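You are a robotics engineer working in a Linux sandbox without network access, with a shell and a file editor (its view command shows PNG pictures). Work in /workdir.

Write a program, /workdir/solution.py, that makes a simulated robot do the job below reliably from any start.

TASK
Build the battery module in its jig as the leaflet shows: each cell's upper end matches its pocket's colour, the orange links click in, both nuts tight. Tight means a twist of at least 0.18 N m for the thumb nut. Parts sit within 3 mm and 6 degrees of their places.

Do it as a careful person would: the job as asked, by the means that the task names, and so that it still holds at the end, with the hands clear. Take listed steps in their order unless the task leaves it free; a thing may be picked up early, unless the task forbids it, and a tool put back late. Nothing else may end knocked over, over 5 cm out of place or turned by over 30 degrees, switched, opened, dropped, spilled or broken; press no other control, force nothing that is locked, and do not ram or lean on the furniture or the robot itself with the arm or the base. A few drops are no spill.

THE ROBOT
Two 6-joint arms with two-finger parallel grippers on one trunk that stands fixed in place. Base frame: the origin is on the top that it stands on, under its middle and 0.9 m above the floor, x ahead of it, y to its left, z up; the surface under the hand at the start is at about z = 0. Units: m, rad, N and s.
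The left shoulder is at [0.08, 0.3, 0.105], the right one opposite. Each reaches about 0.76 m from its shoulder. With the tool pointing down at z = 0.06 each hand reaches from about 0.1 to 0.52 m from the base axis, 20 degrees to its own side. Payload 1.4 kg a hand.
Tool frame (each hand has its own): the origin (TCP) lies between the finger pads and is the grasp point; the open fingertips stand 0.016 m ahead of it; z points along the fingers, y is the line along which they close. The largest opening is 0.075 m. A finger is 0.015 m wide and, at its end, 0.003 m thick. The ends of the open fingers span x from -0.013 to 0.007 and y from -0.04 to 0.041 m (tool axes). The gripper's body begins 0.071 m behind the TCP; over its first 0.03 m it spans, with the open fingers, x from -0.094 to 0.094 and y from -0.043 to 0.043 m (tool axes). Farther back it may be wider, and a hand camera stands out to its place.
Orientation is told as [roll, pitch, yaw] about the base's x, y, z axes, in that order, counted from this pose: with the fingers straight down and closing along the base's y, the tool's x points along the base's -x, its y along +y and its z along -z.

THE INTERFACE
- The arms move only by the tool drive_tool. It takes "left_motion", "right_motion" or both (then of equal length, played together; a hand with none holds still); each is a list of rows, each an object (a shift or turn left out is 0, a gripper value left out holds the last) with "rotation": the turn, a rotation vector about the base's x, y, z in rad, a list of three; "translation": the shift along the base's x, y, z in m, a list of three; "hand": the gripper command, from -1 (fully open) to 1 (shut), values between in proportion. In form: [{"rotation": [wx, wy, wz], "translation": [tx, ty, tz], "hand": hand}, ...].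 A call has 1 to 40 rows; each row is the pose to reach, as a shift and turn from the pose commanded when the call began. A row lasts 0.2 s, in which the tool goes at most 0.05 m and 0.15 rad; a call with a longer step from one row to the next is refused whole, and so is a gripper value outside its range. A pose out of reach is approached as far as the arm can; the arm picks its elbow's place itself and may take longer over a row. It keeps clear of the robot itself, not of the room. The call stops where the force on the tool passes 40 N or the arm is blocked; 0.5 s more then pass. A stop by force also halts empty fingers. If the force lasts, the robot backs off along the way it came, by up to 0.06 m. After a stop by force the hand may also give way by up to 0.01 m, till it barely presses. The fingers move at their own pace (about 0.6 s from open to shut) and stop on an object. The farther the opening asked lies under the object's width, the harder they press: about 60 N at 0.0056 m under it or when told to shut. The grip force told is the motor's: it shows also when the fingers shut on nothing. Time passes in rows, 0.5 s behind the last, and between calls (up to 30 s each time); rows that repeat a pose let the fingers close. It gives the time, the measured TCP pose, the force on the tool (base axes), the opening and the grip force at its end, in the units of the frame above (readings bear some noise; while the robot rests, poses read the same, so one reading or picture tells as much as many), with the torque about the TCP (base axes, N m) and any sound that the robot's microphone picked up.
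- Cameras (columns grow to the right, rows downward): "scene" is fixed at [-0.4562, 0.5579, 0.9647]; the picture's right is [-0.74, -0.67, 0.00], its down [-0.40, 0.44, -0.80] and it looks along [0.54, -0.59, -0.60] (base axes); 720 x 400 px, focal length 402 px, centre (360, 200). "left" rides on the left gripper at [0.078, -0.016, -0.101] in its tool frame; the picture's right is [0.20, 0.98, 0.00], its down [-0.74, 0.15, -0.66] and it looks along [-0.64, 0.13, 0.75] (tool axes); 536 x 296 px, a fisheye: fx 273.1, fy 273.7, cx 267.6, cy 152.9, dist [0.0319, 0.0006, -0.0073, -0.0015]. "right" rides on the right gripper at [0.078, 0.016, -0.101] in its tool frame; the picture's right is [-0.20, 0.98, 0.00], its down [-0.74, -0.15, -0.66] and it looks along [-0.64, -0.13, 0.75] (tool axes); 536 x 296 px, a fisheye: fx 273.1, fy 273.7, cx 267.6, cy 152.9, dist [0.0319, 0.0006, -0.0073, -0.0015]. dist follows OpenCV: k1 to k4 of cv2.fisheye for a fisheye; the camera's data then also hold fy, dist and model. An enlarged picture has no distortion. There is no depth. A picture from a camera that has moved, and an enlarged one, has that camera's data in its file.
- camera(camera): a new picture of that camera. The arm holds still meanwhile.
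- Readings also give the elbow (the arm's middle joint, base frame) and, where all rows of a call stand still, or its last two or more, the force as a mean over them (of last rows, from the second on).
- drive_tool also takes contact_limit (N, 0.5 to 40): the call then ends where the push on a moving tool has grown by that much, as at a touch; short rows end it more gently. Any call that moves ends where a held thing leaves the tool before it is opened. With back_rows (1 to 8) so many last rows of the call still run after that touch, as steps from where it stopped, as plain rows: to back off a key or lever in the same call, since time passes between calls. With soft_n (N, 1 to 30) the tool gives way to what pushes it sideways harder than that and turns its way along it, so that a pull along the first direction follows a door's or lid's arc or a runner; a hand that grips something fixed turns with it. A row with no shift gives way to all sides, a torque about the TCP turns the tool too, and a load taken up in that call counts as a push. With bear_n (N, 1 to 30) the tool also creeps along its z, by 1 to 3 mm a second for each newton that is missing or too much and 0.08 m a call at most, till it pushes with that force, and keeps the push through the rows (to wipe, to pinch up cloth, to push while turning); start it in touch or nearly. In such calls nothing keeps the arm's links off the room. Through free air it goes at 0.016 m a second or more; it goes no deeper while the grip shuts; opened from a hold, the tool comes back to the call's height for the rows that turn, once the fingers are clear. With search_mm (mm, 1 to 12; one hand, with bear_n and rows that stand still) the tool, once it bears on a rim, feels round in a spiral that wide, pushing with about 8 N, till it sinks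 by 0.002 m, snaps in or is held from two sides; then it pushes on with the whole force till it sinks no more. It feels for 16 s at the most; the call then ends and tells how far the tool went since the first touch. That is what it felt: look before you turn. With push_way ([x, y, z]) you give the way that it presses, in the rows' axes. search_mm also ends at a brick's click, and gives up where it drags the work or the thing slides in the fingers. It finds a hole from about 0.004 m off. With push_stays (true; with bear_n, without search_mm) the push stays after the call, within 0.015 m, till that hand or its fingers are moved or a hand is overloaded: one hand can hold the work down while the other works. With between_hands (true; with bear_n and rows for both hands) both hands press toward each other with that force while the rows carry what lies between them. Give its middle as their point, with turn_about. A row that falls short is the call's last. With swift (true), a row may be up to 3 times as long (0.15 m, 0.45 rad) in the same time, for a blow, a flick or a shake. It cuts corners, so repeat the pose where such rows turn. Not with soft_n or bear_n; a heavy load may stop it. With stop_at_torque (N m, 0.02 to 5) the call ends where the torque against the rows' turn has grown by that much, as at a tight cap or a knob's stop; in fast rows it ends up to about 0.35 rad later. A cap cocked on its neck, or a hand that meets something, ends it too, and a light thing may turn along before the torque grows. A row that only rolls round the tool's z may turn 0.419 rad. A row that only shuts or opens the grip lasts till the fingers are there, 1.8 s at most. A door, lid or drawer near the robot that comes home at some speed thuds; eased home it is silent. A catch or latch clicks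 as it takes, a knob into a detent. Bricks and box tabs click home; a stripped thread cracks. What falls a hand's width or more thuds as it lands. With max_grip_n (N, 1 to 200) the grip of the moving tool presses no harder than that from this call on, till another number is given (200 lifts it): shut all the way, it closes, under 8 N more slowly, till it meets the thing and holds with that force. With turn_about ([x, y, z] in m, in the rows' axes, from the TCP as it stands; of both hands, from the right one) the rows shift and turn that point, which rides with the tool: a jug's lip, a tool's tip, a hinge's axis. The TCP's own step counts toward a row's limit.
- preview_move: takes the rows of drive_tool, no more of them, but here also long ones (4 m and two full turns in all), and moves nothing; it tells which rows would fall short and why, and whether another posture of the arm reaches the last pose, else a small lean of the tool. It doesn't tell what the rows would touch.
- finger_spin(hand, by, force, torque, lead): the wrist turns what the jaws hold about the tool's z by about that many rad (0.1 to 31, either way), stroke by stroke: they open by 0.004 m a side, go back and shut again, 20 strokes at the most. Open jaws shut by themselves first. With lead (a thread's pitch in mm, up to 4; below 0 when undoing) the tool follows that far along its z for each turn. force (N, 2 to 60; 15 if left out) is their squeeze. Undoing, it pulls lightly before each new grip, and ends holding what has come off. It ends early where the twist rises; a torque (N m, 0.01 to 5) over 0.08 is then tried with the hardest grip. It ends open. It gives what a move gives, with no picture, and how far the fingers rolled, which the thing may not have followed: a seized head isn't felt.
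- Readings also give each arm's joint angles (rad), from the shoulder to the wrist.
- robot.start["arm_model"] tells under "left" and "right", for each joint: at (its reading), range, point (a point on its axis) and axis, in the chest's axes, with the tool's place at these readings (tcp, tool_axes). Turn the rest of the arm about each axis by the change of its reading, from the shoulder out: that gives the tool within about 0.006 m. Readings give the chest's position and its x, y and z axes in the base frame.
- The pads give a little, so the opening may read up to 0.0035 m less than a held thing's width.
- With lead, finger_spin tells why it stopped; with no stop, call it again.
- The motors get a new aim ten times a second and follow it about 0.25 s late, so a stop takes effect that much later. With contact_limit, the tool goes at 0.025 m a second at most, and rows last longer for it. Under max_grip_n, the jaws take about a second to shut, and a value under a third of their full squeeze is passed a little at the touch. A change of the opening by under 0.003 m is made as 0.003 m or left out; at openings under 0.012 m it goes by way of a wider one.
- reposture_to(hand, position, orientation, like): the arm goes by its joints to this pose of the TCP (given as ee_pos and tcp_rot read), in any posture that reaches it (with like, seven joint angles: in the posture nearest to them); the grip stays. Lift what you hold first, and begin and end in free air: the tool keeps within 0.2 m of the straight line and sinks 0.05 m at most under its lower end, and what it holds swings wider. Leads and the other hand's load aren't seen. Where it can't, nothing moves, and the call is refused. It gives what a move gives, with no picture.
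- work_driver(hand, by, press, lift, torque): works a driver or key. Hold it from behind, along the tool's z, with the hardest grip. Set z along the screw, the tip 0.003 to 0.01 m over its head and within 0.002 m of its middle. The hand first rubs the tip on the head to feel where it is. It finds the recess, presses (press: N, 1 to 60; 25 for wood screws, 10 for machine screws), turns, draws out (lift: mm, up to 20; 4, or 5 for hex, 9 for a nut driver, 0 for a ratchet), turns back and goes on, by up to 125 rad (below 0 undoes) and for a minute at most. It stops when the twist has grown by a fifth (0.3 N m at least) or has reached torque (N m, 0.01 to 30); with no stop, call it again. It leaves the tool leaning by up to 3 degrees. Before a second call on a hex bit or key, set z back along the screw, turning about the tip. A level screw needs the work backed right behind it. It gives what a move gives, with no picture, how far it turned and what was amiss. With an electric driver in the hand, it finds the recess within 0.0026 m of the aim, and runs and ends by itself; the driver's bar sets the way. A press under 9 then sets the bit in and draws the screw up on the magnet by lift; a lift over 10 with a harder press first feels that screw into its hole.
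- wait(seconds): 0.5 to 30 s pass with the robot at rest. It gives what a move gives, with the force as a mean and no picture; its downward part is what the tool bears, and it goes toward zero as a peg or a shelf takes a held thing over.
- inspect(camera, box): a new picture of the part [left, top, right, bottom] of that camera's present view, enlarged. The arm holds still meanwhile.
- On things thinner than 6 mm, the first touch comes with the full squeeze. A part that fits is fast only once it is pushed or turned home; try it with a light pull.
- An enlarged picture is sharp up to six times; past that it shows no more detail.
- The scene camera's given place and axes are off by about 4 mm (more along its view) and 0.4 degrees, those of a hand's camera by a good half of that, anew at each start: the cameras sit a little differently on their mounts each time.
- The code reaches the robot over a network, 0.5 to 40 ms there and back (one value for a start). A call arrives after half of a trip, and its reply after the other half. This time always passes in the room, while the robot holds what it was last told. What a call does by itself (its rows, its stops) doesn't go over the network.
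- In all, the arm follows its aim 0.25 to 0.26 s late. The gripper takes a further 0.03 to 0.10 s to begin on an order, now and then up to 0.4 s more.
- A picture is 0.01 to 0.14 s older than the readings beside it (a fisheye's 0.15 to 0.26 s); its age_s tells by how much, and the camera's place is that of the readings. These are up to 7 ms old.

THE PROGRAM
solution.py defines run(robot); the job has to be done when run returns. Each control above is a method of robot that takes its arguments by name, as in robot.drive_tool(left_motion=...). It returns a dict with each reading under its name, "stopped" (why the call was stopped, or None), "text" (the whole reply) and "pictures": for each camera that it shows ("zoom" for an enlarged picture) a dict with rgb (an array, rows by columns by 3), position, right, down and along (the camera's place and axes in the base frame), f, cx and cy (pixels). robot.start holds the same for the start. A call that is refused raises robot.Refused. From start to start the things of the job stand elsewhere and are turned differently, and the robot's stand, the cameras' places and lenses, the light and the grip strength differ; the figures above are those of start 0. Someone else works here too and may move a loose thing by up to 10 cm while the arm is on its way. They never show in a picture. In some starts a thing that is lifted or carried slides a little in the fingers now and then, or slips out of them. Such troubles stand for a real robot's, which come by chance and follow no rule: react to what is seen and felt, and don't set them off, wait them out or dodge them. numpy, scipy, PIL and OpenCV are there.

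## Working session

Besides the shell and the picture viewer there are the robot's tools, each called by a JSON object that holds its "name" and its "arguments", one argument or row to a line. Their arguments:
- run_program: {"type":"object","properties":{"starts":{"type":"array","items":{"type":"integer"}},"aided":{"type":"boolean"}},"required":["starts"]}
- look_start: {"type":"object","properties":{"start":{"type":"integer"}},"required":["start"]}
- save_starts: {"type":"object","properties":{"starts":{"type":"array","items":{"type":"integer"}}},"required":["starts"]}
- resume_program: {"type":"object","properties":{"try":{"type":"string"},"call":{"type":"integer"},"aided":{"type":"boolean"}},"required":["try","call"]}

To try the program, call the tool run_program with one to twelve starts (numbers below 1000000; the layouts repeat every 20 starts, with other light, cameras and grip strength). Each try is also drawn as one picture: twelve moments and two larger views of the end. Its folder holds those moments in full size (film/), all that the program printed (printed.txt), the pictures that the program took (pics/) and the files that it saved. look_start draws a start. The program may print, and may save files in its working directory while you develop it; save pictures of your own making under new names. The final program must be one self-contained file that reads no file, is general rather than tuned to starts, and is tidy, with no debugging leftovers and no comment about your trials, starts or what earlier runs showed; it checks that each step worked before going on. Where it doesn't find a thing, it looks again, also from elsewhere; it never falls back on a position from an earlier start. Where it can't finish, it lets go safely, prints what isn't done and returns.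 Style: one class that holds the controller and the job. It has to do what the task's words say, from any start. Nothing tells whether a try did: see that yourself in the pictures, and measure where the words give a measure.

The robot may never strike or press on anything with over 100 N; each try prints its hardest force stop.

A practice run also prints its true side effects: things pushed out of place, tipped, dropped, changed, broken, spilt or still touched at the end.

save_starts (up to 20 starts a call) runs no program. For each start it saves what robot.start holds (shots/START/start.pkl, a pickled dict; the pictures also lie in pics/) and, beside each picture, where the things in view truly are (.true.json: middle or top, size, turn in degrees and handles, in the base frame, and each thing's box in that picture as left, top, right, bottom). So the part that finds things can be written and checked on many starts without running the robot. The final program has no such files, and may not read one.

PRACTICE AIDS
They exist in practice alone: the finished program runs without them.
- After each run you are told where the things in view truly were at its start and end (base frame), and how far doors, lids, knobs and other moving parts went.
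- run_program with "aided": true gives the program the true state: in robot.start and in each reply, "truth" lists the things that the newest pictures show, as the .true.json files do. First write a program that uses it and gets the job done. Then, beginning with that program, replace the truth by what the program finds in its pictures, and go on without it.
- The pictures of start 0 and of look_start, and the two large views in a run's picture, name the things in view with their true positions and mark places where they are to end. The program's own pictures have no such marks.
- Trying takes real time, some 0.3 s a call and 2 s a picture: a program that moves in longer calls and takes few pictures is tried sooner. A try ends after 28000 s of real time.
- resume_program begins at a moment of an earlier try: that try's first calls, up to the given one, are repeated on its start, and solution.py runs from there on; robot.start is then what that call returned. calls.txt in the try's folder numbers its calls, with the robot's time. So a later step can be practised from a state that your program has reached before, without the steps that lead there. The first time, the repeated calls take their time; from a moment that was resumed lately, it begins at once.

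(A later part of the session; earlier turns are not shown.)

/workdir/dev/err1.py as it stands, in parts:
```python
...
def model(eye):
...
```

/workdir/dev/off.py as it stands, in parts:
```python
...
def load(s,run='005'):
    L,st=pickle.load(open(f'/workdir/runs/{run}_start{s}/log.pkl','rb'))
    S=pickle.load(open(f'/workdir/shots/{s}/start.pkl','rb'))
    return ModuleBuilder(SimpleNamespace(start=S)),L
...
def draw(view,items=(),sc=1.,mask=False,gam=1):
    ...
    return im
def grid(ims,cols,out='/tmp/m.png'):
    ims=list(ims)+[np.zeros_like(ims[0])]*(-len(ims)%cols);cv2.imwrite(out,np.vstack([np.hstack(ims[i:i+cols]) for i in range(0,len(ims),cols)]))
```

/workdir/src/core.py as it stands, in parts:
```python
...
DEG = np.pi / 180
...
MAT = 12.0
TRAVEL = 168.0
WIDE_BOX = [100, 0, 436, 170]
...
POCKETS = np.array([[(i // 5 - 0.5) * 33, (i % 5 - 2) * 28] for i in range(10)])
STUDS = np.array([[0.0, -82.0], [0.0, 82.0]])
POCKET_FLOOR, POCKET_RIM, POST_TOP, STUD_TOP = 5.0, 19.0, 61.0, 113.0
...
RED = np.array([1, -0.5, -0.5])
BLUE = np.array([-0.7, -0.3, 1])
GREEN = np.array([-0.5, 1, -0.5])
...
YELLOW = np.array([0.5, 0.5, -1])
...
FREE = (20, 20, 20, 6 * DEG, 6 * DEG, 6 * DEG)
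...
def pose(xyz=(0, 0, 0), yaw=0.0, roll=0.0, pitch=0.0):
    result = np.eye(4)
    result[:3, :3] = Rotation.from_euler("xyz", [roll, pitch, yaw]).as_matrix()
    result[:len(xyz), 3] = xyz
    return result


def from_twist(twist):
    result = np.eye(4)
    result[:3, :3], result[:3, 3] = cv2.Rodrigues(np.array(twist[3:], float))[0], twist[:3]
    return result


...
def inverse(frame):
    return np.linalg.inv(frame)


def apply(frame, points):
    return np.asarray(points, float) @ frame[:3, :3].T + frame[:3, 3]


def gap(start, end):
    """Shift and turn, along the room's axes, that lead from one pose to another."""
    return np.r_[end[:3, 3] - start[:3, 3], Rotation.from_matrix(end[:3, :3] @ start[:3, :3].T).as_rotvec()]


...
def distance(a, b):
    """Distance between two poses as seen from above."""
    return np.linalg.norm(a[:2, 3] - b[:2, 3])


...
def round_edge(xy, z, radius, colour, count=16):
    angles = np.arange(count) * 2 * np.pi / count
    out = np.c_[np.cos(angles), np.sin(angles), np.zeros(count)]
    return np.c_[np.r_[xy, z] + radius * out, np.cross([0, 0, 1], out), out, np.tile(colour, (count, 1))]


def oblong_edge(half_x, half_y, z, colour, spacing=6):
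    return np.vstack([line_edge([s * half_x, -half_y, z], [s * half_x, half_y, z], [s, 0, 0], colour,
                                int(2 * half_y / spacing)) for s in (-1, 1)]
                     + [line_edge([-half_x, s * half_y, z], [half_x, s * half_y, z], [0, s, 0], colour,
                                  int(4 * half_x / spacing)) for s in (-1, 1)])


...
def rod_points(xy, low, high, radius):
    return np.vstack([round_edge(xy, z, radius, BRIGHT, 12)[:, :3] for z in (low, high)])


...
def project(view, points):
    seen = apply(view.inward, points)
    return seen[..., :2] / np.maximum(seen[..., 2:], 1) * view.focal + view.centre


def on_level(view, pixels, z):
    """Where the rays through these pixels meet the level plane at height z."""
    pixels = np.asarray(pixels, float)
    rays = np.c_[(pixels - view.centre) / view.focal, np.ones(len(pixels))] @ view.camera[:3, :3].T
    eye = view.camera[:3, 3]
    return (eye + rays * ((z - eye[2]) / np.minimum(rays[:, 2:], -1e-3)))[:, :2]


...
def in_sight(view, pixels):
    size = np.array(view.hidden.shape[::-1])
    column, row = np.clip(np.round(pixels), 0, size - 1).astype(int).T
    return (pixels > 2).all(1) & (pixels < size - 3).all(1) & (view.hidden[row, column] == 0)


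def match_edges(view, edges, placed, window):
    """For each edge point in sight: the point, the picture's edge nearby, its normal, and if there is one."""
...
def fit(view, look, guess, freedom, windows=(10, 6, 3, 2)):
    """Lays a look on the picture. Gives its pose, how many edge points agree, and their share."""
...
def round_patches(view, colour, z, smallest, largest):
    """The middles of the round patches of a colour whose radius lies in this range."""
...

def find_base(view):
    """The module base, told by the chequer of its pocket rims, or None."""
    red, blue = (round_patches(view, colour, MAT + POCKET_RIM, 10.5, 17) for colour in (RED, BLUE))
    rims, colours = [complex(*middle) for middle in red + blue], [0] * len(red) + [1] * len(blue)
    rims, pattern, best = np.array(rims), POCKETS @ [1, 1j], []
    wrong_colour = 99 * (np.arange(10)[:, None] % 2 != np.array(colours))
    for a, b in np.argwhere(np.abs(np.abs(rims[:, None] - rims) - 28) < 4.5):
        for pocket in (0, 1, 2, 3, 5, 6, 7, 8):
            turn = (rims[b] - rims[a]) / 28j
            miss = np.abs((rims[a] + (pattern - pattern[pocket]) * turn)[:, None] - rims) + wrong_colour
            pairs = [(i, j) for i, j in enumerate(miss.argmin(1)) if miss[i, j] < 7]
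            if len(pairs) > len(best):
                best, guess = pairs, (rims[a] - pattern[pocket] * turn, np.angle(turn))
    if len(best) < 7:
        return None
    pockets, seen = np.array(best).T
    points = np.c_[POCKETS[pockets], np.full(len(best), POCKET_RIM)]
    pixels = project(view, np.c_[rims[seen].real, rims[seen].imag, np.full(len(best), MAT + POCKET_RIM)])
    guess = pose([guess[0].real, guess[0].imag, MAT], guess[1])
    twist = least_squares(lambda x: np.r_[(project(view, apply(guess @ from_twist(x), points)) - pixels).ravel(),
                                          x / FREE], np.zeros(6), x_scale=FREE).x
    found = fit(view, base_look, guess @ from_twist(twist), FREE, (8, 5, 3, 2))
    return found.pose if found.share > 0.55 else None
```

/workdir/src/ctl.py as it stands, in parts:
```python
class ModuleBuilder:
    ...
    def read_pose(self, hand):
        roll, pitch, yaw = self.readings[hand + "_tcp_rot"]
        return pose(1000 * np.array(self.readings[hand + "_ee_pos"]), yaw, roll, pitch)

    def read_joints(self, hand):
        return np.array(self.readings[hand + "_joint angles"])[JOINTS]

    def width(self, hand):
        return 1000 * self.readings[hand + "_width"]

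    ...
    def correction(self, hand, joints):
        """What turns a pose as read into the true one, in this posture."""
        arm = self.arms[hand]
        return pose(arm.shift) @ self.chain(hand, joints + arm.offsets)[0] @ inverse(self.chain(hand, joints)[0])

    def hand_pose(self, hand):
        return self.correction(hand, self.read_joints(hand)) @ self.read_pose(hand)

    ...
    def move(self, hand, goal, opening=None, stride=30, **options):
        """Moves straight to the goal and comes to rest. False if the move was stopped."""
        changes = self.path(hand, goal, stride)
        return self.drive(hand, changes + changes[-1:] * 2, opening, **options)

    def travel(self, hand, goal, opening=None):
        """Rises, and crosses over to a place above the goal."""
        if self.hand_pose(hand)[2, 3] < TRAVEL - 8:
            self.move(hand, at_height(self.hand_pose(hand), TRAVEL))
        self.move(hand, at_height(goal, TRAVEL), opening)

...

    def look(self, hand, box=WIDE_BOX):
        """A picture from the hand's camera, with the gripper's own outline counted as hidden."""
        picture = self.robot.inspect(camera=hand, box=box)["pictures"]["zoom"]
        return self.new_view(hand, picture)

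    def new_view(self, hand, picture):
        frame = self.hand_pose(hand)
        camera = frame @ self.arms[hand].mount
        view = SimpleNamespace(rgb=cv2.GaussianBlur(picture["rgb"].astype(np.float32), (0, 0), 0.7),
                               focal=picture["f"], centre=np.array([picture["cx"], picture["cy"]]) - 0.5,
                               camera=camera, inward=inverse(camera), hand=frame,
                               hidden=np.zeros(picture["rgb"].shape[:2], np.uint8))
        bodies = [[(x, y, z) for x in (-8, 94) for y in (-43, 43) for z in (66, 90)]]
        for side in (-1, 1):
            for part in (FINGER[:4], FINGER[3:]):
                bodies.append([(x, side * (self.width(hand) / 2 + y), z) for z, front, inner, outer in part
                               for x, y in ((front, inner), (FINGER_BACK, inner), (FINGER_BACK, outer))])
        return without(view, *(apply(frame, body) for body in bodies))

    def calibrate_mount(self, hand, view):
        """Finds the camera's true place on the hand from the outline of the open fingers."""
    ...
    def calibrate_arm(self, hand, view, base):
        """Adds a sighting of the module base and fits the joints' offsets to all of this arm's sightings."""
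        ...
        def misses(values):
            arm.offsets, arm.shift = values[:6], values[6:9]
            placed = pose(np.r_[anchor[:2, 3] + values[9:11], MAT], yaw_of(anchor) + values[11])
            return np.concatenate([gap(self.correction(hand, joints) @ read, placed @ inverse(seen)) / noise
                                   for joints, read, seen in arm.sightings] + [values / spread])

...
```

```bash
cd /workdir/src; python3 - <<'E'
s=open('core.py').read()
a=s.index('def find_base(')
s=s[:a]+'''def find_base(view, near=None):
    """The module base, told by the chequer of its pocket rims, or None. Near a known pose seven rims will do."""
    red, blue = (round_patches(view, colour, MAT + POCKET_RIM, 10.5, 17) for colour in (RED, BLUE))
    rims, pattern = np.array([complex(*middle) for middle in red + blue]), POCKETS @ [1, 1j]
    wrong_colour = 99 * (np.arange(10)[:, None] % 2 != (np.arange(len(rims)) >= len(red)))
    best = []
    for a, b in np.argwhere(np.abs(np.abs(rims[:, None] - rims) - 28) < 4.5):
        for pocket in (0, 1, 2, 3, 5, 6, 7, 8):
            turn = (rims[b] - rims[a]) / 28j
            middle = rims[a] - pattern[pocket] * turn
            placed = pose([middle.real, middle.imag, MAT], np.angle(turn))
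            miss = np.abs((middle + pattern * turn)[:, None] - rims) + wrong_colour
            pairs = [(i, j) for i, j in enumerate(miss.argmin(1)) if miss[i, j] < 7]
            if len(pairs) > len(best) and (near is None or distance(near, placed) < 40 and abs(gap(near, placed)[5]) < 0.5):
                best, guess = pairs, placed
    if len(best) < (9 if near is None else 7):
        return None
    pockets, seen = np.array(best).T
    points = np.c_[POCKETS[pockets], np.full(len(best), POCKET_RIM)]
    pixels = project(view, np.c_[rims[seen].real, rims[seen].imag, np.full(len(best), MAT + POCKET_RIM)])
    twist = least_squares(lambda x: np.r_[(project(view, apply(guess @ from_twist(x), points)) - pixels).ravel(),
                                          x / FREE], np.zeros(6), x_scale=FREE).x
    found = fit(view, base_look, guess @ from_twist(twist), FREE, (8, 5, 3, 2))
    return found.pose if found.share > 0.55 else None
'''
open('core.py','w').write(s)
s=open('ctl.py').read()
s=s.replace("gap(self.correction(hand, joints) @ read, placed @ inverse(seen)) / noise","gap(self.correction(hand, joints) @ read @ seen, placed) / noise")
a=s.index('    def look(');b=s.index('    def new_view')
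s=s[:a]+'''    def look(self, hand, points=None):
        """A picture from the hand's camera, enlarged round these points if there are any."""
        box = WIDE_BOX
        if points is not None:
            lens = self.robot.start["pictures"][hand]
            size = np.array(lens["rgb"].shape[1::-1])
            seen = apply(inverse(self.hand_pose(hand) @ self.arms[hand].mount), points)
            radius = np.linalg.norm(seen[:, :2], axis=1, keepdims=True)
            pixels = seen[:, :2] / radius * np.arctan2(radius, seen[:, 2:]) * 1.01 * lens["f"] + [lens["cx"], lens["cy"]]
            low, high = pixels.min(0) - 8, pixels.max(0) + 8
            if (low > 0).all() and (high < size).all():
                box = [int(value) for value in (*low, *high)]
        return self.new_view(hand, self.robot.inspect(camera=hand, box=box)["pictures"]["zoom"])

'''+s[b:]
open('ctl.py','w').write(s)
E
cat > devtail.py <<'E'


import pickle, time, traceback, os
np.set_printoptions(precision=2, suppress=True, linewidth=170)
class Dev(ModuleBuilder):
    def __init__(s, robot):
        s.log=[]; s.moves=[]; s.tag=''; s.f=open('dev.txt','w'); s.ncall=0
        class Wrap:
            start=robot.start; Refused=robot.Refused
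            def __getattr__(w,name):
                fn=getattr(robot,name)
                def call(**k):
                    r=fn(**k); s.ncall+=1
                    if r.get('truth') is not None and name=='inspect': s.truth=r['truth']
                    return r
                return call
        s.truth=None
        super().__init__(Wrap())
    def say(s,*a): print(f'[{s.ncall} t{s.readings["clock"]:.0f} p{len(s.log)}]',*a,file=s.f,flush=True)
    def new_view(s,hand,picture):
        v=super().new_view(hand,picture)
        n=len(s.log); s.log.append(n); os.makedirs('v',exist_ok=True)
        pickle.dump(dict(h=hand,jpg=cv2.imencode('.png',picture['rgb'])[1],focal=v.focal,centre=v.centre,camera=v.camera,hand=v.hand,hidden=np.packbits(v.hidden),tag=s.tag,truth=s.truth,base=s.base,call=s.ncall,
            read={k:x for k,x in s.readings.items() if k not in('pictures','arm_model','truth')}),open(f'v/{n}.pkl','wb'))
        return v
    def drive(s,hand,changes,opening=None,**o):
        ok=super().drive(hand,changes,opening,**o); r=s.readings
        s.moves.append((hand,s.tag,s.arms[hand].aim.copy(),s.read_pose(hand),s.read_joints(hand),r[hand+'_wrist_force'],r['stopped'],o))
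        T=s.hand_pose(hand); e=gap(s.read_pose(hand),s.arms[hand].aim)
        extra=[l for l in r['text'].split('\n') if any(w in l for w in('reach','sound','click','thud','crack','short','left the','lid ','ank'))]
        s.say('   ',hand[0],len(changes),T[:3,3].round(1),(Rotation.from_matrix(T[:3,:3]).as_euler('xyz')/DEG).round(1),'slack',e[:3].round(1),(e[3:]/DEG).round(1),'F',r[hand+'_wrist_force'],'w',round(s.width(hand),1),r[hand+'_grasp_force'],o or '',r['stopped'] or '',extra or '')
        return ok
E
cat > x1.py <<'E'
def run(robot):
    b=Dev(robot)
    for h,p in(('left',[270,127]),('right',[260,-190])):
        b.travel(h,pose(p),75);v=b.look(h);b.say(h,b.calibrate_mount(h,v))
    T=find_base(b.look('left'));b.say('base',T[:3,3]);b.base=T
    def sight(h,xy,yaw,z=TRAVEL):
        b.move(h,pose([*xy,z],yaw));v=b.look(h,apply(b.base,np.vstack([rod_points(s,15,115,22) for s in STUDS])));T=find_base(v,b.base)
        if T is not None:
            b.calibrate_arm(h,v,T);a=b.arms[h];b.say('cal',v.focal,a.offsets/DEG,a.shift,b.base[:2,3],(b.last_misses[:-12].reshape(-1,6)*[1,1,.7,.25,.25,.6]).round(1).tolist())
        else:b.say('no base')
    b.tag='cal'
    for xy,yaw in(((240,127),0),((250,60),.7),((256,170),-1.57),((300,200),-1.9),((230,200),-.8),((240,127),0)):sight('left',xy,yaw)
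    B=b.base
    b.tag='stud'
    for xy,yaw,z in(((200,209),0,100),((200,45),0,100),((250,45),0,160),((256,209),-1.57,165)):
        b.travel('left',pose(xy,yaw));b.move('left',pose([*xy,z],yaw));st=STUDS[int(xy[1]>127)]
        b.look('left');b.look('left',apply(B,rod_points(st,55,116,8)));b.look('left',apply(B,rod_points(st,95,116,4)))
    b.tag='board'
    for xy,yaw,z in(((375,329),-1.57,110),((375,300),-1.2,130),((330,329),0,125),((370,380),-1.57,100)):
        b.travel('left',pose(xy,yaw));b.move('left',pose([*xy,z],yaw));b.look('left')
    b.travel('left',pose([260,330]))
    b.tag='cal'
    for xy,yaw in(((250,-20),1.57),((300,0),1.9),((220,0),1.1),((260,-100),1.57)):sight('right',xy,yaw,150)
    b.tag='small'
    for xy,yaw,z in(((250,-160),0,70),((230,-160),0,50),((286,-150),1.57,60),((286,-130),.8,60),((380,-214),1.57,100),((350,-214),0,100),((370,-260),1.57,80)):
        b.move('right',pose([*xy,120],yaw));b.move('right',pose([*xy,z],yaw));b.look('right')
        if xy[0]<300:b.look('right',apply(b.hand_pose('right'),rod_points([0,0],12-z,25-z,35)))
        b.move('right',pose([*xy,120],yaw))
    pickle.dump((b.arms,b.base,b.moves),open('state.pkl','wb'))
E
cat > mk.sh <<'E'
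#!/bin/bash
cd /workdir/src; cat core.py ctl.py "$@" > ../solution.py; python3 -m py_compile ../solution.py
E
chmod +x mk.sh; ./mk.sh devtail.py x1.py
```

```text
(no output)
```

{"name": "run_program", "arguments": {
  "starts": [2]
}}

```text
start 2: the program ran to its end; ended at 119 s after 98 calls; force stops 0; side effects: none; picture: runs/007_start2/film.png
truly, at the start (base frame, m): module cell middle [0.284, 0.401, 0.045], turned -90.0 degrees; module cell middle [0.284, 0.329, 0.045], turned -90.0 degrees; module cell middle [0.284, 0.365, 0.045], turned -90.0 degrees; module cell middle [0.284, 0.293, 0.045], turned -90.0 degrees; module cell middle [0.284, 0.257, 0.045], turned -90.0 degrees; module cell middle [0.328, 0.401, 0.045], turned -90.0 degrees; module cell middle [0.328, 0.329, 0.045], turned -90.0 degrees; module cell middle [0.328, 0.365, 0.045], turned -90.0 degrees; module cell middle [0.328, 0.293, 0.045], turned -90.0 degrees; module cell middle [0.328, 0.257, 0.045], turned -90.0 degrees; upper cell holder middle [0.356, 0.127, 0.018], turned -90.0 degrees; protection board middle [0.386, 0.329, 0.023], turned -90.0 degrees; module lid middle [0.382, -0.214, 0.026], turned -90.0 degrees; cell link middle [0.286, -0.132, 0.019], turned -90.0 degrees; cell link middle [0.286, -0.17, 0.019], turned -90.0 degrees; cell link middle [0.286, -0.208, 0.019], turned -90.0 degrees
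truly, at the end (base frame, m): module cell middle [0.284, 0.401, 0.045], turned -90.0 degrees; module cell middle [0.284, 0.329, 0.045], turned -90.0 degrees; module cell middle [0.284, 0.365, 0.045], turned -90.0 degrees; module cell middle [0.284, 0.293, 0.045], turned -90.0 degrees; module cell middle [0.284, 0.257, 0.045], turned -90.0 degrees; module cell middle [0.328, 0.401, 0.045], turned -90.0 degrees; module cell middle [0.328, 0.329, 0.045], turned -90.0 degrees; module cell middle [0.328, 0.365, 0.045], turned -90.0 degrees; module cell middle [0.328, 0.293, 0.045], turned -90.0 degrees; module cell middle [0.328, 0.257, 0.045], turned -90.0 degrees; upper cell holder middle [0.356, 0.127, 0.018], turned -90.0 degrees; protection board middle [0.386, 0.329, 0.023], turned -90.0 degrees; module lid middle [0.382, -0.214, 0.026], turned -90.0 degrees; cell link middle [0.286, -0.17, 0.019], turned -90.0 degrees; cell link middle [0.286, -0.208, 0.019], turned -90.0 degrees; cell link middle [0.286, -0.246, 0.019], turned -90.0 degrees
```

```bash
cd /workdir/dev; cat >> off.py <<'E'
def V(run,n):
    import glob
    d=pickle.load(open(glob.glob(f'/workdir/runs/{run}*')[0]+f'/v/{n}.pkl','rb'));raw=cv2.imdecode(d['jpg'],1)
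    v=SimpleNamespace(**d);v.raw=raw;v.rgb=cv2.GaussianBlur(raw.astype(np.float32),(0,0),.7);v.inward=inverse(v.camera);v.hidden=np.unpackbits(d['hidden'])[:raw.shape[0]*raw.shape[1]].reshape(raw.shape[:2]);return v
def show(run,ns,cols,sc=.7,gam=1,out='/tmp/m.png'):
    ims=[]
    for n in ns:
        v=V(run,n);v.rgb=v.raw;im=draw(v,sc=sc,gam=gam);cv2.putText(im,f'{n} {v.tag}',(3,14),0,.45,(0,255,255),1);ims.append(im)
    grid(ims,cols,out)
E
cat > show.py <<'E'
exec(open('/workdir/dev/off.py').read())
a=sys.argv;ns=[n for x in a[4:] for n in(range(int(x.split('-')[0]),int(x.split('-')[-1])+1))]
show(a[1],ns,int(a[2]),float(a[3]))
E
grep -v '\]     ' ../runs/007_start2/dev.txt | cut -c1-420; grep '\]     ' ../runs/007_start2/dev.txt | head -30; python3 show.py 007 4 .8 10 11 13 14 16 17 19 20
```

```text
[3 t4 p1] left True
[6 t7 p2] right True
[7 t7 p3] base [257.57 110.66  13.6 ]
[9 t9 p4] cal 353.1 [0.   0.33 0.3  3.2  1.03 0.07] [ 0.   -0.   -1.41] [241.13 127.27] [[0.0, -0.0, -0.0, 0.0, 0.0, 0.0]]
[11 t11 p5] cal 340.9 [-0.    0.25  0.27  3.29  0.95  1.23] [ 0.    0.   -1.93] [241.37 125.9 ] [[0.4, -0.7, 0.0, 0.0, 0.0, 0.0], [-0.4, 0.7, -0.0, -0.0, -0.1, -0.0]]
[13 t16 p6] cal 340.9 [-0.    0.3   0.27  3.29  0.97  0.81] [ 0.    0.   -1.76] [242.01 126.54] [[1.2, -0.4, 0.1, 0.0, -0.0, 0.1], [-0.1, 0.9, 0.0, -0.1, -0.1, 0.0], [-1.1, -0.5, -0.1, 0.1, 0.1, -0.1]]
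[15 t18 p7] cal 497.1 [-0.    0.1   0.26  3.52  0.97  1.01] [ 0.    0.   -2.59] [241.17 127.65] [[1.3, 0.1, -0.1, -0.0, -0.0, 0.1], [0.1, 1.3, -0.2, -0.1, -0.1, 0.1], [-1.0, -0.2, -0.1, 0.1, 0.1, -0.1], [-0.4, -1.2, 0.4, 0.1, -0.0, -0.1]]
[17 t21 p8] cal 497.1 [-0.    0.11  0.26  3.54  0.94  0.97] [ 0.    0.   -2.56] [241.01 127.72] [[1.3, 0.2, -0.1, 0.0, -0.0, 0.2], [0.1, 1.5, -0.2, -0.1, -0.1, 0.1], [-1.0, -0.1, -0.2, 0.1, 0.0, -0.1], [-0.4, -1.0, 0.4, 0.1, -0.0, -0.1], [0.0, -0.6, 0.2, -0.1, 0.1, -0.1]]
[19 t24 p9] cal 340.9 [0.   0.13 0.26 3.52 0.94 0.86] [-0.  -0.  -2.5] [241.   127.62] [[1.2, 0.1, -0.1, 0.0, -0.1, 0.1], [-0.0, 1.3, -0.2, -0.1, -0.1, 0.1], [-1.1, -0.1, -0.1, 0.1, 0.0, -0.1], [-0.4, -1.2, 0.4, 0.1, -0.0, -0.1], [0.0, -0.7, 0.2, -0.1, 0.1, -0.1], [0.2, 0.5, -0.1, 0.0, 0.0, 0.1]]
[60 t72 p26] cal 644.1 [ 0.36  0.11  0.12  1.21  1.99 -0.11] [-11.39   3.88  -0.91] [241.   127.62] [[-0.1, 0.0, -0.0, -0.0, -0.0, -0.0]]
[62 t74 p27] cal 607.4 [0.63 0.05 0.04 1.39 2.02 0.05] [-10.43   3.43  -1.66] [241.   127.62] [[0.8, 0.1, 0.1, 0.0, -0.0, -0.1], [-0.9, -0.1, -0.1, -0.0, -0.0, 0.2]]
[64 t76 p28] no base
[66 t78 p29] no base
[1 t1 p0]     l 4 [306.5 297.4 169. ] [-0.2  0.1 -0.1] slack [ 1.9  0.  -1. ] [0.  0.2 0. ] F [-1.3, 0.1, -1.0] w 75.0 0.0   
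[2 t4 p0]     l 8 [270.2 127.9 167.6] [-0.2  0.1  0. ] slack [-0.2 -0.9  0.4] [ 0.2 -0.1 -0. ] F [-0.7, 1.7, -0.2] w 75.0 0.0   
[4 t5 p1]     r 4 [ 398.5 -297.1  165.3] [ 0.3 -2.9 -0.1] slack [-0.4  0.1  2.4] [-0.1 -0.2 -0. ] F [1.7, 0.2, 0.6] w 75.0 0.1   
[5 t7 p1]     r 8 [ 260.5 -189.7  168.9] [0.2 0.1 0.1] slack [-0.5 -0.3 -0.9] [-0.2 -0.1 -0.1] F [-0.1, -0.3, 0.5] w 75.0 0.0   
[8 t9 p3]     l 4 [239.6 127.8 168.5] [0.  0.4 0. ] slack [ 0.4 -0.8 -0.5] [ 0.  -0.4 -0. ] F [0.5, -0.6, 0.2] w 75.0 0.0   
[10 t11 p4]     l 8 [250.2  61.9 167.4] [ 0.1  0.1 40. ] slack [-0.3 -2.   0.7] [-0.  -0.2  0.1] F [-0.1, 0.8, -0.8] w 75.0 0.0   
[12 t16 p5]     l 22 [255.9 169.5 167.3] [  0.    0.1 -90. ] slack [0.1 0.6 0.7] [-0.1  0.  -0. ] F [-0.3, -0.9, 0.0] w 75.0 0.0   
[14 t18 p6]     l 5 [299.3 199.3 167.9] [  -0.1    0.  -108.8] slack [0.7 0.7 0.2] [-0.  -0.1 -0. ] F [-1.5, 1.0, -0.7] w 75.0 0.0   
[16 t21 p7]     l 12 [230.2 198.3 168.2] [  0.   -0.  -45.9] slack [-0.2  1.8 -0.2] [-0.   0.   0.1] F [0.7, -0.9, 0.7] w 75.0 0.0   
[18 t24 p8]     l 9 [239.6 127.3 167.6] [-0.   0.  -0.1] slack [ 0.4 -0.3  0.4] [ 0.  -0.   0.1] F [0.9, 0.1, -0.2] w 75.0 0.0   
[20 t26 p9]     l 6 [201.  208.5 167.8] [ 0.1  0.3 -0.1] slack [-1.   0.5  0.3] [-0.1 -0.3  0.1] F [0.4, -0.1, 1.1] w 75.0 0.1   
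[21 t27 p9]     l 5 [199.3 208.5 101.6] [0.  0.1 0. ] slack [ 0.7  0.5 -1.6] [-0.  -0.1 -0. ] F [-0.2, -0.4, 1.0] w 75.0 0.1   
[25 t29 p12]     l 5 [197.2 209.3 166.3] [0.  0.1 0. ] slack [ 2.1 -0.8  1.8] [ 0. -0. -0.] F [-0.6, 0.0, -1.7] w 75.0 0.0   
[26 t31 p12]     l 8 [200.4  43.9 169.5] [-0.2 -0.   0.2] slack [-0.4  1.1 -1.6] [ 0.2  0.  -0.2] F [3.7, -5.2, 3.1] w 75.0 0.1   
[27 t33 p12]     l 5 [199.4  45.3 101. ] [0.1 0.1 0.2] slack [ 0.6 -0.3 -1. ] [-0.1 -0.1 -0.2] F [0.4, -1.4, 0.0] w 75.0 0.1   
[31 t34 p15]     l 5 [198.9  45.3 169.1] [-0.1 -0.   0. ] slack [ 0.4 -0.  -1.1] [0.2 0.1 0.1] F [-1.3, 1.1, -1.9] w 75.0 0.0   
[32 t36 p15]     l 4 [249.3  44.7 167.8] [-0.2 -0.3 -0.1] slack [0.7 0.3 0.1] [0.2 0.3 0.1] F [-1.8, 1.7, -1.3] w 75.0 0.0   
[33 t37 p15]     l 3 [248.8  44.8 160.3] [ 0.  -0.  -0.1] slack [ 1.2  0.2 -0.2] [-0.   0.   0.1] F [0.5, -1.1, 1.3] w 75.0 0.0   
[37 t41 p18]     l 16 [256.1 208.3 168. ] [ -0.1   0.2 -89.7] slack [-0.   0.7  0.1] [-0.1 -0.1 -0.2] F [1.0, -2.3, 1.2] w 75.0 0.0   
[38 t42 p18]     l 3 [255.6 209.2 164.8] [ -0.3   0.3 -89.9] slack [ 0.4 -0.2  0.3] [-0.3 -0.3 -0.1] F [1.0, -0.5, 0.3] w 75.0 0.0   
[42 t44 p21]     l 8 [374.1 328.3 167.3] [  0.3  -0.  -90. ] slack [0.8 0.7 0.6] [0.  0.3 0. ] F [-1.6, -0.3, -0.4] w 75.0 0.0   
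[43 t46 p21]     l 4 [375.2 328.2 108.8] [  0.    0.1 -90. ] slack [-0.3  0.9  1.1] [-0.1  0.   0. ] F [1.8, -0.6, 0.7] w 75.0 0.0   
[45 t47 p22]     l 5 [375.6 327.7 167.1] [  0.4  -0.  -90. ] slack [-0.4  0.4  0.8] [0.1 0.4 0.1] F [-1.9, 0.9, -1.1] w 75.0 0.0   
[46 t49 p22]     l 6 [372.5 300.5 168.9] [ -0.2   0.2 -68.8] slack [ 2.5 -0.5 -0.7] [-0.1 -0.3  0.1] F [-2.5, 0.2, -0.1] w 74.9 0.1   
[47 t50 p22]     l 4 [373.1 300.2 131.6] [ -0.6   0.3 -68.9] slack [ 1.9 -0.2 -1.4] [-0.1 -0.7  0.1] F [1.1, 0.6, 2.8] w 74.9 0.0   
[49 t52 p23]     l 4 [369.6 300.4 169. ] [ -0.9   0.4 -68.9] slack [ 3.5 -0.1 -0.9] [ 0.  -0.2  0. ] F [-2.6, 1.1, -1.1] w 75.0 0.0   
[50 t55 p23]     l 13 [329.3 329.1 167.5] [-0.   0.3 -0.2] slack [ 0.7 -0.1  0.6] [ 0.  -0.3  0.2] F [1.6, -0.1, 0.4] w 75.0 0.1   
[51 t56 p23]     l 4 [329.8 328.6 123.7] [-0.   0.4 -0.2] slack [0.2 0.4 1.4] [-0.  -0.4  0.2] F [0.7, 0.5, -0.9] w 75.0 0.0   
[53 t58 p24]     l 4 [328.7 328.  167.6] [-0.   0.3 -0.2] slack [1.1 0.7 0.4] [-0.   0.1  0.1] F [-1.6, 0.0, -0.3] w 75.0 0.0   
[54 t61 p24]     l 16 [369.5 380.6 166.8] [ -0.3  -0.1 -89.9] slack [ 0.5 -0.6  1.3] [ 0.1 -0.3 -0. ] F [1.9, -0.3, 1.7] w 75.0 0.1   
```

View /tmp/m.png

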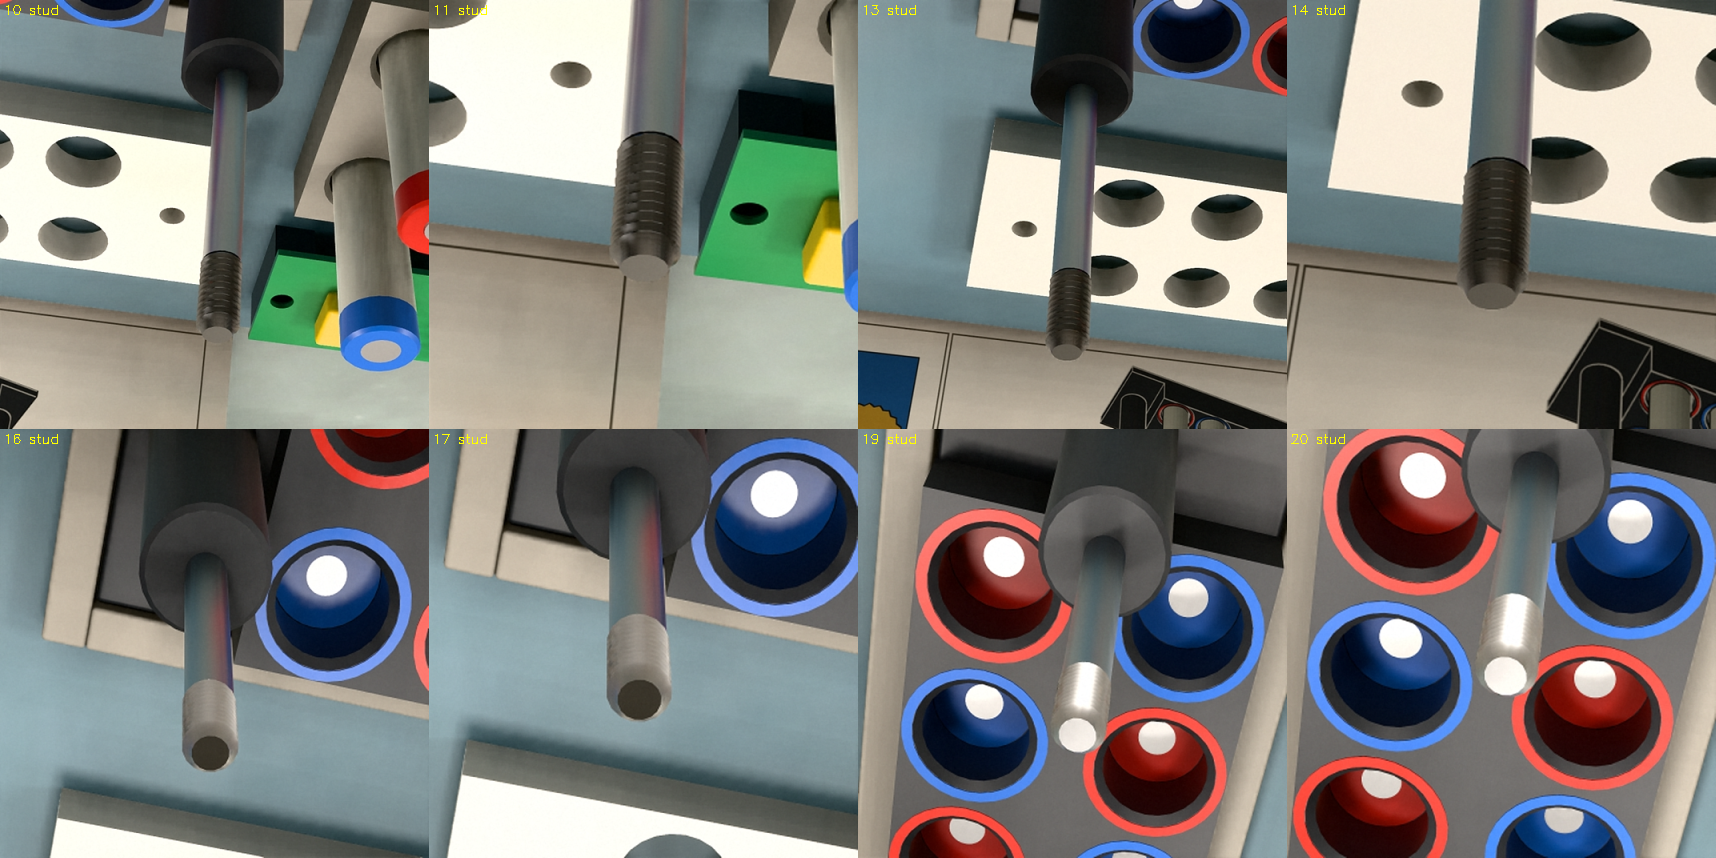

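```bash
cd /workdir/dev; python3 show.py 007 5 .7 21-24 28 30 32 34 36 37 38 39 27 33 31
```

```text
(no output)
```

View /tmp/m.png

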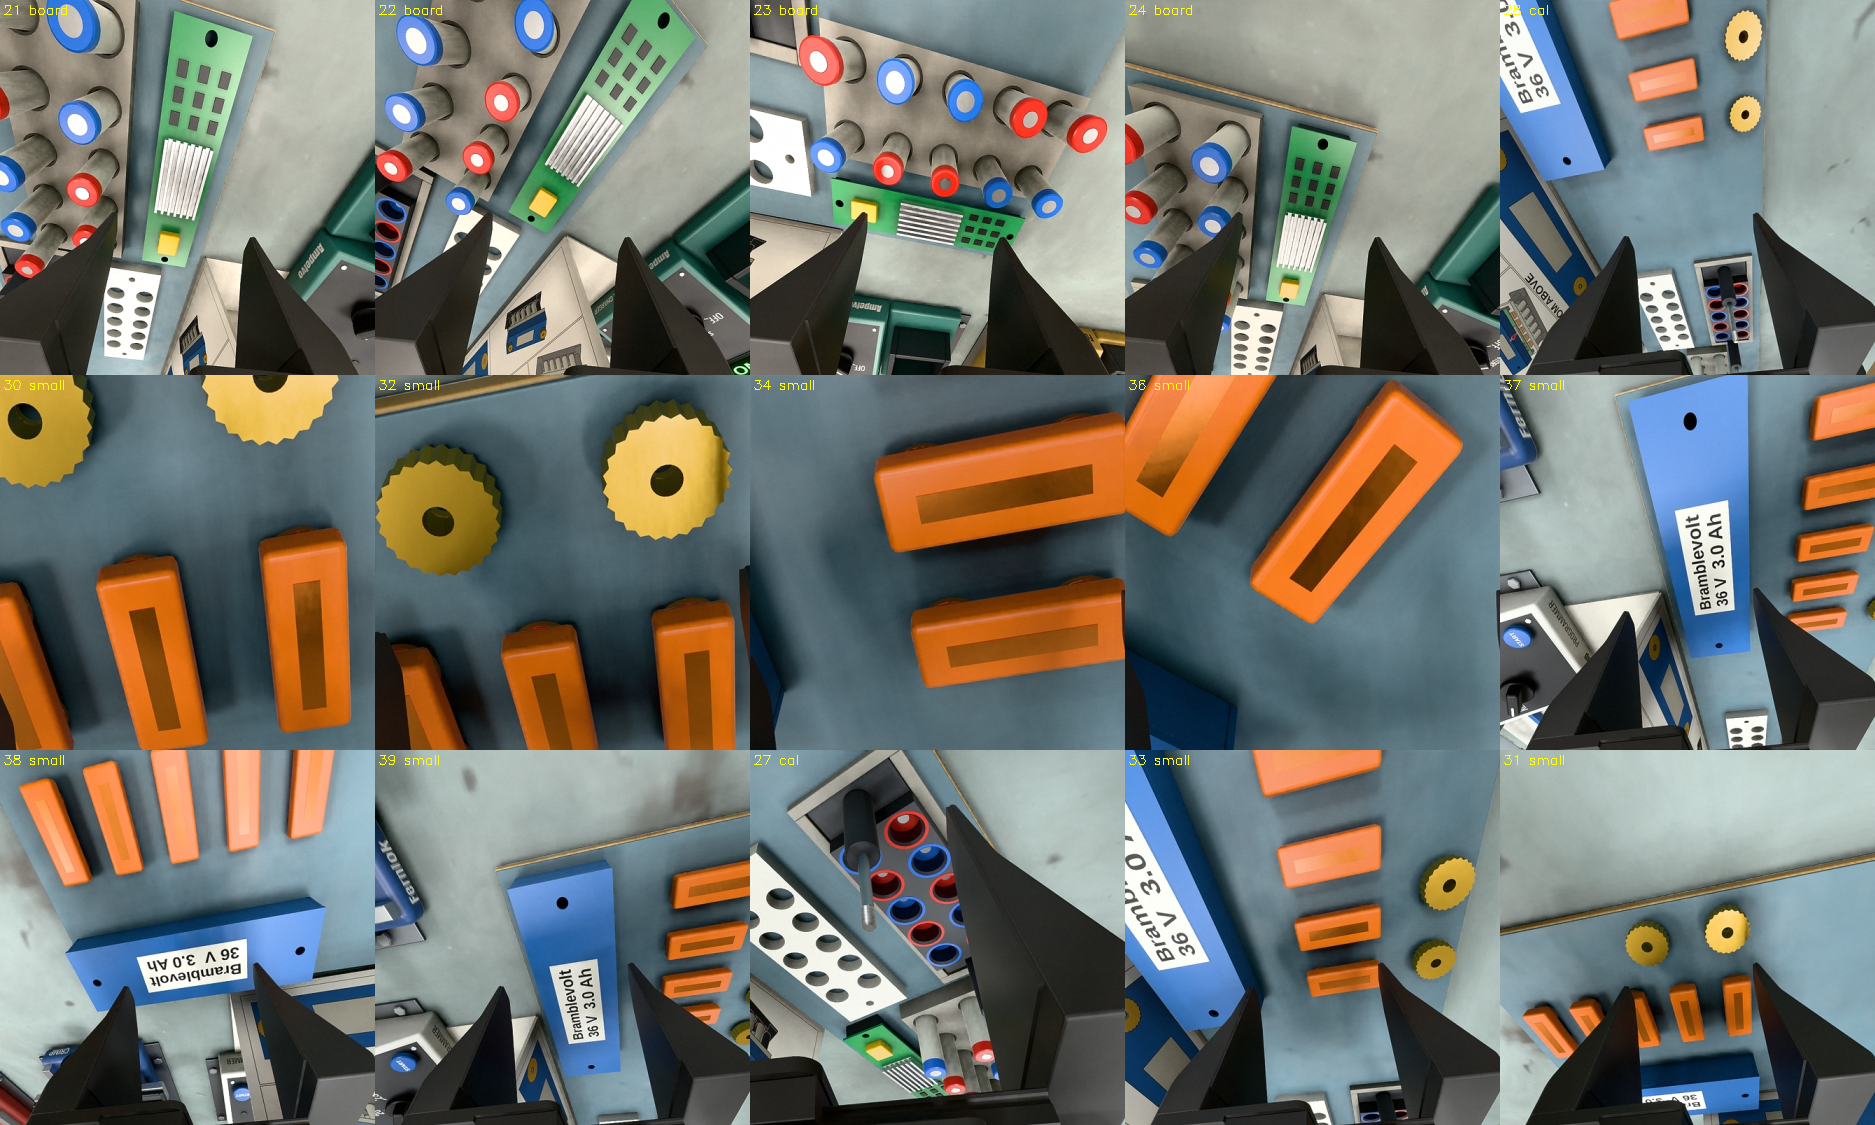

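```bash
cd /workdir/dev; cat >> off.py <<'E'
def bundle(views,model,par,T0,free,sig=(.5,.5,.4,.1*DEG,.1*DEG,.2*DEG),Ws=(12,8,5,3,2,2),thr=None):
    par=dict(par);n=len(free);x=np.r_[[par[k] for k in free],np.zeros(3+6*len(views))]
    def un(x):
        g=SimpleNamespace(**dict(par,**dict(zip(free,x))));T=T0@pose(x[n:n+2],x[n+2])
        return g,[T@from_twist(x[n+3+6*j:][:6]) for j in range(len(views))]
    for W in Ws:
        g,Ts=un(x);ms=[]
        for v,T in zip(views,Ts):
            eye=apply(inverse(T),v.camera[:3,3]);E=model(g,eye);k=in_sight(v,project(v,apply(T,E[:,:3])));P,q,nn,ok=match_edges(v,E,T,W);ms.append((eye,np.where(k)[0][ok],q[ok],nn[ok]))
        def f(x):
            g,Ts=un(x);r=np.concatenate([((project(v,apply(T,model(g,eye)[i,:3]))-q)*nn).sum(1) for v,T,(eye,i,q,nn) in zip(views,Ts,ms)]);c=W/6
            return np.r_[np.sign(r)*c*np.sqrt(np.log1p((r/c)**2)),(x[n+3:].reshape(-1,6)/sig).ravel()*.5,(x[:n]-[par[k] for k in free])*.02]
        r=least_squares(f,x,x_scale=np.r_[np.ones(n),1,1,.02,np.tile(sig,len(views))],max_nfev=8);x=r.x
    g,Ts=un(x);print({k:round(float(v),2) for k,v in zip(free,x)},'pos',(T0@pose(x[n:n+2]))[:2,3],'med',np.median(np.abs(r.fun)).round(2))
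    return g,Ts
def rect(v,T,hx,hy,z,ppm=4):
    x,y=np.meshgrid(np.arange(hx,-hx,-1/ppm),np.arange(hy,-hy,-1/ppm),indexing='ij');uv=project(v,apply(T,np.stack([x,y,0*x+z],-1))).astype(np.float32)
    return cv2.remap(v.raw[...,::-1].copy(),uv[...,0],uv[...,1],cv2.INTER_CUBIC)
E
cat > m1.py <<'E'
exec(open('off.py').read())
ims=[]
def do(ns,model,par,T0,free=None,sc=.7,**k):
    vs=[V('007',n) for n in ns];g,Ts=bundle(vs,model,par,T0,free or list(par),**k)
    for v,T in list(zip(vs,Ts))[:3]:ims.append(draw(v,[(lambda e:model(g,e),T)],sc))
    return g,Ts,vs
def board(g,eye):return np.vstack([oblong_edge(g.hx,g.hy,g.z,GREEN)]+[round_edge([0,s*g.sy],g.z,g.r,-GREEN) for s in(-1,1)])
g,Ts,vs=do((21,23,24,22),board,dict(hx=22,hy=88,z=14,sy=82,r=3.4),pose([371,329,MAT]));R=[rect(vs[0],Ts[0],34,100,g.z)]
def lid(g,eye):return np.vstack([oblong_edge(g.hx,g.hy,g.z,BLUE)]+[round_edge([0,s*g.sy],g.z,g.r,-BLUE) for s in(-1,1)])
g,Ts,vs=do((37,38,39),lid,dict(hx=30,hy=95,z=27,sy=82,r=3.4),pose([367,-214,MAT]));R.append(rect(vs[0],Ts[0],34,100,g.z))
def link(g,eye):return np.vstack([oblong_edge(g.sx,g.sy,g.z,-RED,3)])
def nut(g,eye):return np.vstack([round_edge([0,0],g.z,g.r,-YELLOW),round_edge([0,0],g.z,g.R,YELLOW,40)[(round_edge([0,0],0,1,RED,40)[:,:2]@eye[:2])<0]])
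v=V('007',32);c=on_level(v,np.array([[666-375,480-375],[437-375,521-375]])/.7,22);print(c)
g,Ts,vs=do((32,31,33,29,30),nut,dict(z=10,r=3,R=12),pose([*c[0],MAT]))
v=V('007',36);c=on_level(v,np.array([[1353-1125,517-375]])/.7,25);print(c)
g,Ts,vs=do((36,34,30,32),link,dict(sx=17,sy=3.2,z=13),pose([*c[0],MAT]));R.append(np.hstack([rect(vs[i],Ts[i],34,25,g.z) for i in range(4)]))
grid(ims,6);a=cv2.imread('/tmp/m.png');R=np.hstack(R);R=cv2.resize(R,(a.shape[1],R.shape[0]*a.shape[1]//R.shape[1]));cv2.imwrite('/tmp/m.png',cv2.resize(np.vstack([a,R]),None,fx=.85,fy=.85))
E
python3 m1.py
```

```text
{'hx': 22.27, 'hy': 88.67, 'z': 11.61, 'sy': 82.5, 'r': 3.44} pos [371.7  331.02] med 0.1Traceback (most recent call last):
  File "/workdir/dev/m1.py", line 10, in <module>
    g,Ts,vs=do((37,38,39),lid,dict(hx=30,hy=95,z=27,sy=82,r=3.4),pose([367,-214,MAT]));R.append(rect(vs[0],Ts[0],34,100,g.z))
            ~~^^^^^^^^^^^^^^^^^^^^^^^^^^^^^^^^^^^^^^^^^^^^^^^^^^^^^^^^^^^^^^^^^^^^^^^^
  File "/workdir/dev/m1.py", line 4, in do
    vs=[V('007',n) for n in ns];g,Ts=bundle(vs,model,par,T0,free or list(par),**k)
                                     ~~~~~~^^^^^^^^^^^^^^^^^^^^^^^^^^^^^^^^^^^^^^^
  File "<string>", line 41, in bundle
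    return func(*args, **kwargs)
    result = trf(vector_fun.fun, vector_fun.jac, x0, f0, J0, lb, ub, ftol, xtol,
                 gtol, max_nfev, x_scale, loss_function, tr_solver,
                 tr_options.copy(), verbose, callback=callback_wrapped)
    return trf_no_bounds(
        fun, jac, x0, f0, J0, ftol, xtol, gtol, max_nfev, x_scale,
        loss_function, tr_solver, tr_options, verbose, callback=callback)
    f_new = fun(x_new)
    self._update_fun()
    ~~~~~~~~~~~~~~~~^^
    self.f = self.fun_wrapped(xp_copy(self.x))
             ~~~~~~~~~~~~~~~~^^^^^^^^^^^^^^^^^
    return np.atleast_1d(self.fun(x))
                         ~~~~~~~~^^^
    return self.f(x, *self.args, **self.kwargs)
           ~~~~~~^^^^^^^^^^^^^^^^^^^^^^^^^^^^^^
  File "<string>", line 39, in f
IndexError: index 132 is out of bounds for axis 0 with size 132
```

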